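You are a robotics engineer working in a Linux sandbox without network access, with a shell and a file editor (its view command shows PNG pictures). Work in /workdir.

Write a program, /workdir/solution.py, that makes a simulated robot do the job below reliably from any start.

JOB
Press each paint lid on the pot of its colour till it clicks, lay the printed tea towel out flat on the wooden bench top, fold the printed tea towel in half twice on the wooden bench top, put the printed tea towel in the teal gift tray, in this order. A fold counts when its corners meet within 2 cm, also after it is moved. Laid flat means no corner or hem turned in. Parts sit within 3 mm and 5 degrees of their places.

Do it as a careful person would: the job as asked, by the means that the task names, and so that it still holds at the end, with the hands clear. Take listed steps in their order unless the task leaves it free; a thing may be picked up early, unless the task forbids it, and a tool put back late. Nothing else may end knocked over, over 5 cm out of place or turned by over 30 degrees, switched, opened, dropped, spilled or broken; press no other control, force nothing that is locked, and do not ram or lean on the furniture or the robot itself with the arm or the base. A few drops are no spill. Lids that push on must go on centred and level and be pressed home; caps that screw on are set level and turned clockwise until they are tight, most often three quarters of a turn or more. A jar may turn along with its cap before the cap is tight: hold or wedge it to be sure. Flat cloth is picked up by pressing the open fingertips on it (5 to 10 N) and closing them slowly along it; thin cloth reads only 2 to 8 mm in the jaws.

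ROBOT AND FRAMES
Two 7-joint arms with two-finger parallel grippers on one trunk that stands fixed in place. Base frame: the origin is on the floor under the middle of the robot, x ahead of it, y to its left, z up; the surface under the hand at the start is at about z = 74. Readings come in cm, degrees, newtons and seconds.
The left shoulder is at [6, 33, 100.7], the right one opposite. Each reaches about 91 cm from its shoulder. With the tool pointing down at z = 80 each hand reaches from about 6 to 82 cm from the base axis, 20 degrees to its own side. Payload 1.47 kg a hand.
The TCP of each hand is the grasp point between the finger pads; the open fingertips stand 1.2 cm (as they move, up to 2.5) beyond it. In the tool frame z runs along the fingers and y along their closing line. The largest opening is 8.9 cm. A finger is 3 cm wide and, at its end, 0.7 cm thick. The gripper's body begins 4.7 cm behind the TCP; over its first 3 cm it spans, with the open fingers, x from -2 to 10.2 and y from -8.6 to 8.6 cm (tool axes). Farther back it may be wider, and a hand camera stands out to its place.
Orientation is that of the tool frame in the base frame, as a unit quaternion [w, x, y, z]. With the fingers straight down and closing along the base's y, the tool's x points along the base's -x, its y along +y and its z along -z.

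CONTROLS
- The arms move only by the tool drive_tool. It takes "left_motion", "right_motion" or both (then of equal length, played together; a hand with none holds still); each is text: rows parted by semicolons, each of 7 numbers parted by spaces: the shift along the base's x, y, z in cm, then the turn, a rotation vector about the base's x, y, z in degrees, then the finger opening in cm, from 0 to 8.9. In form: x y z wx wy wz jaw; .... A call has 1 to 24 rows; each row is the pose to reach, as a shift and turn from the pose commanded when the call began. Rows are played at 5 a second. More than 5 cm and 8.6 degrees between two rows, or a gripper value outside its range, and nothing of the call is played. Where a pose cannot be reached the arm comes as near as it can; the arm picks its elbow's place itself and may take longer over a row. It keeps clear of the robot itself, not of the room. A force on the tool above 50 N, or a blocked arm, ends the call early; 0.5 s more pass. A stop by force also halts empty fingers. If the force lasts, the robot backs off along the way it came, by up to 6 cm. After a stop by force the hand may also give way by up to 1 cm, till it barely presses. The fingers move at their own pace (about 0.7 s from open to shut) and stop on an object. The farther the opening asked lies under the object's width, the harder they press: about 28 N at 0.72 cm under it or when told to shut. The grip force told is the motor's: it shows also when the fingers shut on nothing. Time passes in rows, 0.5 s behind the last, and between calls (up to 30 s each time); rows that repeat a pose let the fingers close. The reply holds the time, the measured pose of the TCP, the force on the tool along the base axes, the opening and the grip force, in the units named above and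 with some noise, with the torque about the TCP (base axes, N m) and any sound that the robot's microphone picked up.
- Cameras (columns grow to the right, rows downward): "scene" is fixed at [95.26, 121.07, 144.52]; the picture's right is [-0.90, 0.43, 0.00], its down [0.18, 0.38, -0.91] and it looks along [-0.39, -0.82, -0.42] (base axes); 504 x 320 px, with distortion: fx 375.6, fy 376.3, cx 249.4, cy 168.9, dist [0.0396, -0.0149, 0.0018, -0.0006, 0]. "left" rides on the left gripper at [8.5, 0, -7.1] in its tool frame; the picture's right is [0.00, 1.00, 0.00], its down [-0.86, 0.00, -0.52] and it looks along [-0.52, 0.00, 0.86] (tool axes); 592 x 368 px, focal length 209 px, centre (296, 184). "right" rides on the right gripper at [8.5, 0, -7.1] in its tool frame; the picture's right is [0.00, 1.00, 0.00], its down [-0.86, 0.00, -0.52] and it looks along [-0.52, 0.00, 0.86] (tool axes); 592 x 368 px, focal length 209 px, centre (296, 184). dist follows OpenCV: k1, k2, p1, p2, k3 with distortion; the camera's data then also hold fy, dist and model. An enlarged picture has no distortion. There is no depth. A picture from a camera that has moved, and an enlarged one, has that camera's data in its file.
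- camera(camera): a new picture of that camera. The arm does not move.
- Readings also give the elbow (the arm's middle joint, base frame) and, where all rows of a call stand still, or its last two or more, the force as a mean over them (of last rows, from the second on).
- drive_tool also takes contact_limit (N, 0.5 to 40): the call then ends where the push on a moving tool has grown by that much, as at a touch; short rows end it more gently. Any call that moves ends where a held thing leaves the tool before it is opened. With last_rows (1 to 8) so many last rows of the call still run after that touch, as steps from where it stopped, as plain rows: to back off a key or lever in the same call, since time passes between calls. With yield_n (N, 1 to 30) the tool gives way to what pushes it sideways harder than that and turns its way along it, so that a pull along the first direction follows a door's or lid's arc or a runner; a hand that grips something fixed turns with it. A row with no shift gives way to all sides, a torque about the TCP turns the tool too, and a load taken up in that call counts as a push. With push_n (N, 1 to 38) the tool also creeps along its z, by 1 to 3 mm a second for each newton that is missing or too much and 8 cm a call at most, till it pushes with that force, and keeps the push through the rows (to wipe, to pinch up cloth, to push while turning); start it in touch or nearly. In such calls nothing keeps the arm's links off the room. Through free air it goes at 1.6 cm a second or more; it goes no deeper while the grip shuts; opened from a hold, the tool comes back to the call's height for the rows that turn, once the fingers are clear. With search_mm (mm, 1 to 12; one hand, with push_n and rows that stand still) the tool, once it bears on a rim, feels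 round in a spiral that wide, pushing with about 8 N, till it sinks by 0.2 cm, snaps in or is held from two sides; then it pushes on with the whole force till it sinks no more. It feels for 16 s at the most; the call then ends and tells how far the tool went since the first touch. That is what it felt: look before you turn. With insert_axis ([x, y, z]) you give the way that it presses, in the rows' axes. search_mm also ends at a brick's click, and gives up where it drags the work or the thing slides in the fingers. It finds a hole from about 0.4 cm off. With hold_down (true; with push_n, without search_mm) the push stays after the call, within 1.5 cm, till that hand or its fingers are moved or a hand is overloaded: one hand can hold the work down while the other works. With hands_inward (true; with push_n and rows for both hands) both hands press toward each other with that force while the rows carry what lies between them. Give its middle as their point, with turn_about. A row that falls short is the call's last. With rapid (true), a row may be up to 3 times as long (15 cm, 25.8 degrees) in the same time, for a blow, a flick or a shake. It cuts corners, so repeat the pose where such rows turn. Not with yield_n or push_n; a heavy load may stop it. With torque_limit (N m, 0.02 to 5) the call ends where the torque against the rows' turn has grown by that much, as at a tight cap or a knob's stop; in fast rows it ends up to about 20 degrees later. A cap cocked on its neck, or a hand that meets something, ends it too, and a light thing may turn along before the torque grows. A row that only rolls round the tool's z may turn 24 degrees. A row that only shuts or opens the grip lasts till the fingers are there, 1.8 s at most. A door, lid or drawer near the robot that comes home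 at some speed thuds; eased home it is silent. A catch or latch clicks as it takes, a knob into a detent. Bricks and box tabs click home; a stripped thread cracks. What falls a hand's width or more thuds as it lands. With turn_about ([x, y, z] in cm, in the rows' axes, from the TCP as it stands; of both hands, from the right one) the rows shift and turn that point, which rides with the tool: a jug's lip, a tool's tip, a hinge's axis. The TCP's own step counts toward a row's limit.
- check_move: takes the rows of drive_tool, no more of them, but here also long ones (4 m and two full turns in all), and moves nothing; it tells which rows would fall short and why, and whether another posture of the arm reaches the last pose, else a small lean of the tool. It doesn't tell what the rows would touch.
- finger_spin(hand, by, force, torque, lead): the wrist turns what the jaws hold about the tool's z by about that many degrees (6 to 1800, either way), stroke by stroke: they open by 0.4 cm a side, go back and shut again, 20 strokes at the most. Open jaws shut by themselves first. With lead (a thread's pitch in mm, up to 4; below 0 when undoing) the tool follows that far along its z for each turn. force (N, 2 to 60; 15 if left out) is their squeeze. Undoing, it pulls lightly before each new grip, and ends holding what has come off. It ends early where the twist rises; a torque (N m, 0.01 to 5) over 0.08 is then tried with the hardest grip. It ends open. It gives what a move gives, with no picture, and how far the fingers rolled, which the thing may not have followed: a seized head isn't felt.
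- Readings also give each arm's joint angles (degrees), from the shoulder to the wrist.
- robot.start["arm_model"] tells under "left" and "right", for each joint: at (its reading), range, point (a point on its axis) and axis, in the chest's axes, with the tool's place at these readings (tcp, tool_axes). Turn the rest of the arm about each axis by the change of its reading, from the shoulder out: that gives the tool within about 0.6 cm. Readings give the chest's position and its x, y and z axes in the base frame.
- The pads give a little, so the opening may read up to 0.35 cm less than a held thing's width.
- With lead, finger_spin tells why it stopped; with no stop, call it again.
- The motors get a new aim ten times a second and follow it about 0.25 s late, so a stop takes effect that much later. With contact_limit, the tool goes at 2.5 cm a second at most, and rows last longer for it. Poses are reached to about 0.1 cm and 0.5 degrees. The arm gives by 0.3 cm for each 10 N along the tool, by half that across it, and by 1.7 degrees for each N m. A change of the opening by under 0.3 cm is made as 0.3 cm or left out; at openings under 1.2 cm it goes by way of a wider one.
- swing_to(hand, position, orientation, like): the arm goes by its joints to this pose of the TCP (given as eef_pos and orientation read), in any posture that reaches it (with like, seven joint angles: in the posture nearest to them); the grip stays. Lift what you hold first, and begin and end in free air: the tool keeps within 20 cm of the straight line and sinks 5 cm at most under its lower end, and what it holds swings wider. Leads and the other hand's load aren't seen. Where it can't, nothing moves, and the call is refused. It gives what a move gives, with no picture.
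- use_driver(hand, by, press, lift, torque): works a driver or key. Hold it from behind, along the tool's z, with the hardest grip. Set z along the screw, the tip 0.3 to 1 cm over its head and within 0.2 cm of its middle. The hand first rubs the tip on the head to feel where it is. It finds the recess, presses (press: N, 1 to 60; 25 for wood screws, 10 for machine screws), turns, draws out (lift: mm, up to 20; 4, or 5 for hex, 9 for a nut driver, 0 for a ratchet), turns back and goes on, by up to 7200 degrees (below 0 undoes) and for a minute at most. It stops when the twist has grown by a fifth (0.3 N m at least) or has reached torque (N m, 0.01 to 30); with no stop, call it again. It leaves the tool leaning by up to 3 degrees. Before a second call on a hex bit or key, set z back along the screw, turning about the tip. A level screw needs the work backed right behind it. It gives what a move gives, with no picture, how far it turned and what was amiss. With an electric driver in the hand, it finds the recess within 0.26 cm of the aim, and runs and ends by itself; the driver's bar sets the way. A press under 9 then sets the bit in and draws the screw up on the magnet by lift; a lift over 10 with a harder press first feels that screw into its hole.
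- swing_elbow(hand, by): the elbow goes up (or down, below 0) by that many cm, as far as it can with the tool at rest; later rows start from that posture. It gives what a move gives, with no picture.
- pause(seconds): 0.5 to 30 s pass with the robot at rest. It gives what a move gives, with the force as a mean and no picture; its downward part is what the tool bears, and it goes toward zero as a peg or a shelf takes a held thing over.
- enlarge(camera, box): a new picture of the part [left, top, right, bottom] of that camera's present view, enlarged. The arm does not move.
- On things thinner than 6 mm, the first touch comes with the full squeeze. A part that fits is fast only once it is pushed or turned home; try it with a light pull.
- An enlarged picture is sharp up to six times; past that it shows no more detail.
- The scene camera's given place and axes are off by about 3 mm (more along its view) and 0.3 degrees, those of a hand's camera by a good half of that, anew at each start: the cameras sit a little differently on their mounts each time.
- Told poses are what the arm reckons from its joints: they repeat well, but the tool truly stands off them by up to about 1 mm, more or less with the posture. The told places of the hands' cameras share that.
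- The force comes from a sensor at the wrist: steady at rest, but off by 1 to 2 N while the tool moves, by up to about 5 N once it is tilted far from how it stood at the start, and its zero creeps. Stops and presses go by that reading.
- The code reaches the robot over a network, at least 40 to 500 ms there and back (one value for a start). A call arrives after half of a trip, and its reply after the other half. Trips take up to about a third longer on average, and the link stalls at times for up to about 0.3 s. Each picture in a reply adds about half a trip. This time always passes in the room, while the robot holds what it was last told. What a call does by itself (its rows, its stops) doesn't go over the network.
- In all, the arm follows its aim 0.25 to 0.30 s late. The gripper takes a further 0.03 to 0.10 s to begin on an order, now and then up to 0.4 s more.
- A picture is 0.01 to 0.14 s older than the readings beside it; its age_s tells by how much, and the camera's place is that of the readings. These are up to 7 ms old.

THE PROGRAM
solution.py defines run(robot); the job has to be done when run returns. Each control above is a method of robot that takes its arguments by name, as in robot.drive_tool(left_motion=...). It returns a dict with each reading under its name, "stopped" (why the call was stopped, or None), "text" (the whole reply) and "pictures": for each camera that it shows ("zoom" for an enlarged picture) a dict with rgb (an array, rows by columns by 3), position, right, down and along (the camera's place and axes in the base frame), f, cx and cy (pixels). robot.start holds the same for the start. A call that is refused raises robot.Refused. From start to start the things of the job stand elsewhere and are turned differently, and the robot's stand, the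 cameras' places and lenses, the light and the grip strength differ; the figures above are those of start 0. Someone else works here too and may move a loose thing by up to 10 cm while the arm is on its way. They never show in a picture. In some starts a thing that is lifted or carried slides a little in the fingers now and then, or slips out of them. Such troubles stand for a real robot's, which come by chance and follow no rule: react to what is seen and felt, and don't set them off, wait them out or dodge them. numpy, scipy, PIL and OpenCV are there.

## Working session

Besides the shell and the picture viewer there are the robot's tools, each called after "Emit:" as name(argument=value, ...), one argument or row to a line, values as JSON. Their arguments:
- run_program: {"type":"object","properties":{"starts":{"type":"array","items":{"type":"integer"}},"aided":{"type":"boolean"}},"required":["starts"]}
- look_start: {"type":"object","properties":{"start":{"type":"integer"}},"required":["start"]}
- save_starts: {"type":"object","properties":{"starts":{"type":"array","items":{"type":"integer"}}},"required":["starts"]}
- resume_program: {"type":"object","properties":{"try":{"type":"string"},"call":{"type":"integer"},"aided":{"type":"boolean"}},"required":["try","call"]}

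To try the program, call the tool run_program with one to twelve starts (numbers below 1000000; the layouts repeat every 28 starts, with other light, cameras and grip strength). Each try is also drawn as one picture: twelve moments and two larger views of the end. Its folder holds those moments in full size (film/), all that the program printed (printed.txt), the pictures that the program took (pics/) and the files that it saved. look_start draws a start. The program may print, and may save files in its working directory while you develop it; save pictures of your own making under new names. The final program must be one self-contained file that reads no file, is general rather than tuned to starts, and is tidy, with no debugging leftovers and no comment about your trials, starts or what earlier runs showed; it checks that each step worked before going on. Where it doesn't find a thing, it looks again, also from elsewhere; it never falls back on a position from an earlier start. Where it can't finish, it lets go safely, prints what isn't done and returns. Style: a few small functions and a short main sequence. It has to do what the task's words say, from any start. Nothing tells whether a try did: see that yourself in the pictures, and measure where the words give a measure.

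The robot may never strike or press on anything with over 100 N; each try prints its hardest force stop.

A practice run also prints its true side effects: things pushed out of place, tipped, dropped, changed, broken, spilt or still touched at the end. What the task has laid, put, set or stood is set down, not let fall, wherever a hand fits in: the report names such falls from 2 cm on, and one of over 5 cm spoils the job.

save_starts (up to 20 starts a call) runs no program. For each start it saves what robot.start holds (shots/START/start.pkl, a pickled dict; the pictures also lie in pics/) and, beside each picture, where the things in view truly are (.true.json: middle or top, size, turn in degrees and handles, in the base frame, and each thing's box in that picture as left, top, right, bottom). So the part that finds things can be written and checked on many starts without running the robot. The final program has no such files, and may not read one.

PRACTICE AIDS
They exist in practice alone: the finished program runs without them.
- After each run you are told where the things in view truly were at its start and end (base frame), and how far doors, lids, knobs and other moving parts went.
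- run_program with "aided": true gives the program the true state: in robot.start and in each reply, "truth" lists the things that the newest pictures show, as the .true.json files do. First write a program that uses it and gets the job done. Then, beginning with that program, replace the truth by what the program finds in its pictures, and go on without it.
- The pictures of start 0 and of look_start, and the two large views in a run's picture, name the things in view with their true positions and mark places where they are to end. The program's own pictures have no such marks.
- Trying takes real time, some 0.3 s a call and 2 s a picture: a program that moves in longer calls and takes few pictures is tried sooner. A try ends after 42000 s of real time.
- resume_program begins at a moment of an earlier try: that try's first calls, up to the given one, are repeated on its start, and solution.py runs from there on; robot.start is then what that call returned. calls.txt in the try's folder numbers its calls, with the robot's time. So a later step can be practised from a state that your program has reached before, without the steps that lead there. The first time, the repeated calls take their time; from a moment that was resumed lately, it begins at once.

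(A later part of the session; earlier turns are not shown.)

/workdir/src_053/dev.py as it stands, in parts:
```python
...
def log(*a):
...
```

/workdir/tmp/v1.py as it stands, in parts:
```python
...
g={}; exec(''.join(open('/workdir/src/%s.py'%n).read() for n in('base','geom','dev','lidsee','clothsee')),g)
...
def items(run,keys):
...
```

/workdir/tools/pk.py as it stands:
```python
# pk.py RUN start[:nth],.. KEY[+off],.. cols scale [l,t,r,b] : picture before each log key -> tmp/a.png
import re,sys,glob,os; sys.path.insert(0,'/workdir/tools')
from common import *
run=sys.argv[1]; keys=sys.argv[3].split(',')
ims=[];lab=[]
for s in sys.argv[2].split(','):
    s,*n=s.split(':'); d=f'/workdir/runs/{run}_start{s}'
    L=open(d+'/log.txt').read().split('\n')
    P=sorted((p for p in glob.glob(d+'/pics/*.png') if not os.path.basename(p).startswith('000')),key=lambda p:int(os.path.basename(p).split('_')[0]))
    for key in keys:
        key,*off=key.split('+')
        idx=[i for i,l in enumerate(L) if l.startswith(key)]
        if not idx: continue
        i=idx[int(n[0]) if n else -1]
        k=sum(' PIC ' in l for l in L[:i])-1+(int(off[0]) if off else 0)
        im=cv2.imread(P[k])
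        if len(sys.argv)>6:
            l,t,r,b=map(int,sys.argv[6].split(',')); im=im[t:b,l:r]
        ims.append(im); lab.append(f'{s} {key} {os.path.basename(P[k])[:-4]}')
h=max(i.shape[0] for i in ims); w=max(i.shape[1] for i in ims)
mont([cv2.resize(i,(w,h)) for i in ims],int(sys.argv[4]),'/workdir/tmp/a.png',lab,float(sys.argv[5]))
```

```bash
cd /workdir; grep -B5 "SETBACK a hand fell short" runs/053_start635/log.txt | cut -c1-620; grep -B8 "SETBACK the towel is not to be" runs/053_start632/log.txt | cut -c1-260; grep -B6 "SETBACK the edge is out of shape" runs/053_start627/log.txt | cut -c1-260;  python tools/pk.py 053 632,627 "SETBACK the towel is not,SETBACK the edge" 2 1
```

```text
#290 [1563] t=512.2  l n=10 [66.01, -16.49, 74.73, 194.51, 25.67, 5.25] F[-0.7, 1.4, 2.8] w5.76 j7=81 | r n=10 [46.03, -21.69, 74.68, 194.86, 25.66, 5.21] F[0.1, 0.5, 2.2] w5.80 j7=132 |   
#291 [1574] t=513.6  l n=2 [65.96, -16.58, 77.61, 194.63, 25.65, 5.39] F[-0.2, 0.3, -0.5] w6.16 j7=80 | r n=2 [46.04, -21.76, 77.68, 194.98, 25.64, 5.35] F[0.2, 0.0, 0.2] w6.20 j7=124 |   
#292 [1577] t=515.8  l n=5 [65.96, -16.46, 84.16, 194.58, 15.45, -12.77] F[-0.1, 0.7, 0.6] w6.16 j7=72 | r n=5 [45.83, -21.63, 83.95, 194.59, 0.0, 0.0] F[0.0, 0.1, -0.1] w6.20 j7=144 |   
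#293 [1579] t=517.5  l n=4 [66.02, -4.43, 95.85, 194.65, 8.66, -5.25] F[-0.4, 0.8, 0.2] w6.16 j7=61 |   
#294 [1581] t=520.0  l n=9 [50.02, 21.67, 113.78, 181.6, 0.92, -0.45] F[-0.4, 0.2, 0.0] w8.88 j7=10 | r n=9 [56.4, -15.21, 93.57, 182.98, -0.01, 0.34] F[0.5, -0.2, 0.1] w8.88 j7=175 |   ['right hand out of reach, approached as far as the arm can: row 8 (row 8: joint 6, 7 at its end (1 is at the shoulder); short by 1.8 cm and 1.0 degrees)']
SETBACK a hand fell short ['finish', 'fold_across', 'close_view', 'carry']
#858 [6214] t=1715.2  l n=5 [46.5, 29.07, 74.79, 179.54, 0.23, -0.12] F[-0.9, -0.6, 8.1] w0.00 j7=0 |   ['stops so far: 1, the hardest at 50 N']
#859 [6224] t=1717.1  l n=5 [46.51, 29.44, 74.79, 179.54, 0.23, -0.12] F[-1.8, -0.3, 8.6] w0.00 j7=-1 |   ['stops so far: 1, the hardest at 50 N']
#860 [6235] t=1719.0  l n=5 [46.51, 29.84, 74.75, 179.54, 0.23, -0.12] F[-1.4, -0.9, 6.5] w0.00 j7=-1 |   ['stops so far: 1, the hardest at 50 N']
#861 [6242] t=1720.9  l n=5 [46.51, 30.24, 74.68, 179.54, 0.34, -0.12] F[-1.0, -1.0, 5.5] w0.00 j7=-2 |   ['stops so far: 1, the hardest at 50 N']
#862 [6248] t=1722.2  l n=2 [46.34, 30.28, 79.38, 179.54, 0.23, -0.0] F[-1.0, -0.1, -0.4] w0.00 j7=2 |   ['stops so far: 1, the hardest at 50 N']
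PROBES [0.01, 1.0] 0.34 [0.37, 0.39, 0.37, 0.39, 0.39, 0.35, 0.28] TW (47.7 30.7 1.5) (45.2 29.5 0.5) (47.9 29.3 0.6) (48.1 29.9 1.0) xy 2.9 xyz 3.0 open 0.24 top 3.6
#863 [6249] t=1723.6  l n=2 [41.34, 30.3, 81.99, 179.54, -0.11, 0.23] F[-0.5, -0.6, -0.6] w8.88 j7=8 |   ['stops so far: 1, the hardest at 50 N']
#864 [6249] PIC 144 left [[47.7, 30.7, 75.5], [45.2, 29.5, 74.5], [47.9, 29.3, 74.6], [48.1, 29.9, 75.0]] 0.24 77.6
SETBACK the towel is not to be seen ['finish', 'corner_gap', 'corner_below', 'corner', 'points']
#343 [1604] PIC 55 right [[56.8, -37.0, 75.7], [52.5, -2.9, 76.2], [53.1, -2.0, 74.3], [56.9, -36.7, 74.7]] 0.5 76.2
FOLDED [25.37, 37.23] 875.64 TW (56.8 -37.0 1.7) (52.5 -2.9 2.2) (53.1 -2.0 0.3) (56.9 -36.7 0.7) xy 35.2 xyz 35.2 open 0.5 top 2.2
#344 [1606] t=552.0  l n=10 [51.72, -3.55, 84.01, 183.44, -0.22, -0.24] F[0.0, -0.2, 0.1] w8.88 j7=52 | r n=10 [31.98, -4.83, 83.96, 182.86, -0.12, 0.11] F[-0.1, -0.1, 0.6] w8.84 j7=38 |   
#345 [1607] PIC 56 left [[56.8, -37.0, 75.7], [52.5, -2.9, 76.2], [53.1, -2.0, 74.3], [56.9, -36.7, 74.7]] 0.5 76.2
#346 [1607] PIC 57 right [[56.8, -37.0, 75.7], [52.5, -2.9, 76.2], [53.1, -2.0, 74.3], [56.9, -36.7, 74.7]] 0.5 76.2
ENDS 2 0 [53.67, -2.4] [29.8, -3.9] TW (56.8 -37.0 1.7) (52.5 -2.9 2.2) (53.1 -2.0 0.3) (56.9 -36.7 0.7) xy 35.2 xyz 35.2 open 0.5 top 2.2
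SETBACK the edge is out of shape ['finish', 'fold_across', 'turn_over', 'take_edge']
```

View /workdir/tmp/a.png

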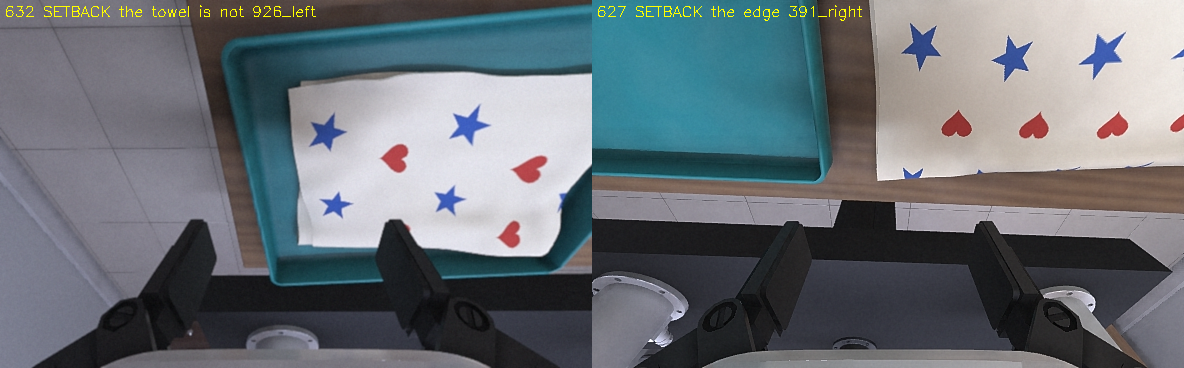

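```bash
cd /workdir; python - <<'E'
import re,glob,numpy as np,sys
sys.path.insert(0,'tmp')
out=[]
for d in sorted(glob.glob('/workdir/runs/053_start*')):
    L=open(d+'/log.txt').read().split('\n')
    for i,l in enumerate(L):
        if l.startswith('SET [') and 'search_mm' in L[i+1]:
            z=lambda s: eval(re.search(r'n=\d+ (\[[^\]]*\])',s)[1])[2]
            out.append((d[-3:],round(eval(l[4:])[2]+z(L[i+1])-z(L[i-1]),2),round(z(L[i+1]),2)))
print(sorted(out,key=lambda o:o[1]))
from v1 import *
W=[]
for s,l,pic,T,p in items('053',('OUTLINE','ENDS','VIEW_flat','TAILS','INTRAY','FOLDED','EARS','TIP','SETBACK the towel')):
    r,gg,b=g['shades'](pic['rgb']); a=g['wood_colour'](pic)
    brown=(r>4.3)&(abs(r-b-0.45)<0.22)&(abs(r-gg-0.63*(r-b))<0.05)
    wood=brown&(r-b>np.percentile((r-b)[brown],80)-0.12)
    W.append((l.split()[0],s,*a,np.median((r-b)[wood]),np.median(b[wood]),brown.mean()))
for k in set(w[0] for w in W):
    A=np.array([w[2:] for w in W if w[0]==k]); print(k,len(A),A.min(0).round(2),np.median(A,0).round(2),A.max(0).round(2))
print([np.round(w[2:],2) for w in W if abs(w[2]-w[4])>0.03])
E
cat tools/ik.py | head -40
```

```text
[('616', -0.44, 77.71), ('619', -0.12, 77.67), ('639', -0.12, 77.63), ('632', -0.1, 77.97), ('618', -0.09, 77.7), ('626', -0.08, 78.1), ('635', -0.08, 78.21), ('631', -0.07, 77.86), ('631', -0.07, 77.69), ('634', -0.07, 77.82), ('631', -0.06, 77.84), ('639', -0.06, 77.59), ('618', -0.01, 77.94), ('622', -0.01, 77.87), ('639', -0.01, 77.7), ('625', 0.0, 78.15), ('619', 0.01, 77.84), ('622', 0.01, 77.97), ('639', 0.01, 77.85), ('619', 0.03, 77.78), ('618', 0.06, 77.63), ('622', 0.13, 78.08), ('632', 0.78, 78.56), ('632', 0.81, 78.88), ('632', 0.82, 78.82), ('632', 0.85, 78.84)]
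import sys; sys.path.insert(0,'/workdir/tools')
from common import *
from scipy.spatial.transform import Rotation as Rot
from scipy.optimize import least_squares
G=src('base')
S=start(0); M=S['arm_model']
def joints(h): return [dict(at=a,range=r,point=p,axis=x) for a,r,p,x in zip(*(M[h][k] for k in ('at','range','point','axis')))]
def fk(h,q):
    R=np.eye(3); t=np.zeros(3)
    for j,a in zip(joints(h),q):
        r=Rot.from_rotvec(np.array(j['axis'])*(a-j['at']),degrees=True).as_matrix(); p=np.array(j['point'])
        t=t+R@(p-r@p); R=R@r
    return R@np.array(M[h]['tcp'])+t+[0,0,100.73], R@np.array(M[h]['tool_axes']).T
def ik(h,p,q0=None):
    J=joints(h); lo,hi=np.array([j['range'] for j in J]).T
    q0=np.clip(q0 if q0 is not None else [0,0,0,110,0,70,0],lo+1,hi-1); T=G['tcp'](p); Rg=G['rotation'](p).as_matrix()
    def f(q):
        t,R=fk(h,q); return np.r_[t-T,20*Rot.from_matrix(R@Rg.T).as_rotvec(),1e-4*(q-q0)]
    r=least_squares(f,q0,bounds=(lo,hi),max_nfev=60); return r.x,np.linalg.norm(r.fun[:6])
if __name__=='__main__':
    print([j['range'] for j in joints('right')])
    for z in (74,85,100,115):
        for lean in (0,15,-15):
            print(z,lean,[(r,round(ik('right',G['pose']((6+r,-33),z,180,(lean,0)))[1],1)) for r in (10,13,16,19,22,25,28)])Traceback (most recent call last):
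  File "<stdin>", line 13, in <module>
  File "/workdir/tmp/v1.py", line 20, in items
    yield d[-3:],l,pic,tw(l)[o],P[k]
                       ~~^^^
  File "/workdir/tmp/v1.py", line 5, in tw
    def tw(l): return np.array([list(map(float,t.split())) for t in re.findall(r'\(([-\d. ]+)\)',l.split('TW')[1].split('xy')[0])])
                                                                                                 ~~~~~~~~~~~~~^^^
IndexError: list index out of range
```

```bash
cd /workdir; ls; wc -l src/*.py; cat tools/mk.sh
```

```text
pics
runs
shots
solution.py
src
src_012
src_013
src_019
src_021
src_022
src_025
src_027
src_028
src_029
src_030
src_034
src_037
src_038
src_039
src_040
src_041
src_042
src_045
src_047
src_053
start0
tmp
tools
   210 src/base.py
   620 src/cloth.py
   130 src/clothsee.py
    73 src/dev.py
    44 src/devcloth.py
    98 src/dry.py
    17 src/e1.py
    57 src/e10.py
   115 src/e11.py
   114 src/e12.py
   119 src/e13.py
   152 src/e14.py
   121 src/e15.py
    10 src/e16.py
    19 src/e17.py
    35 src/e18.py
     9 src/e19.py
    18 src/e2.py
   114 src/e20.py
    12 src/e21.py
    48 src/e22.py
    66 src/e23.py
    77 src/e24.py
    65 src/e25.py
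    62 src/e26.py
    95 src/e27.py
   129 src/e28.py
     9 src/e29.py
   132 src/e3.py
    22 src/e30.py
   167 src/e4.py
   107 src/e5.py
    22 src/e6.py
    26 src/e7.py
   289 src/e8.py
    96 src/e9.py
    66 src/geom.py
   163 src/lids.py
    92 src/lidsee.py
  3820 total
#!/bin/sh
cd /workdir/src && cat base.py geom.py dev.py lidsee.py lids.py clothsee.py devcloth.py cloth.py $1.py > ../solution.py
```

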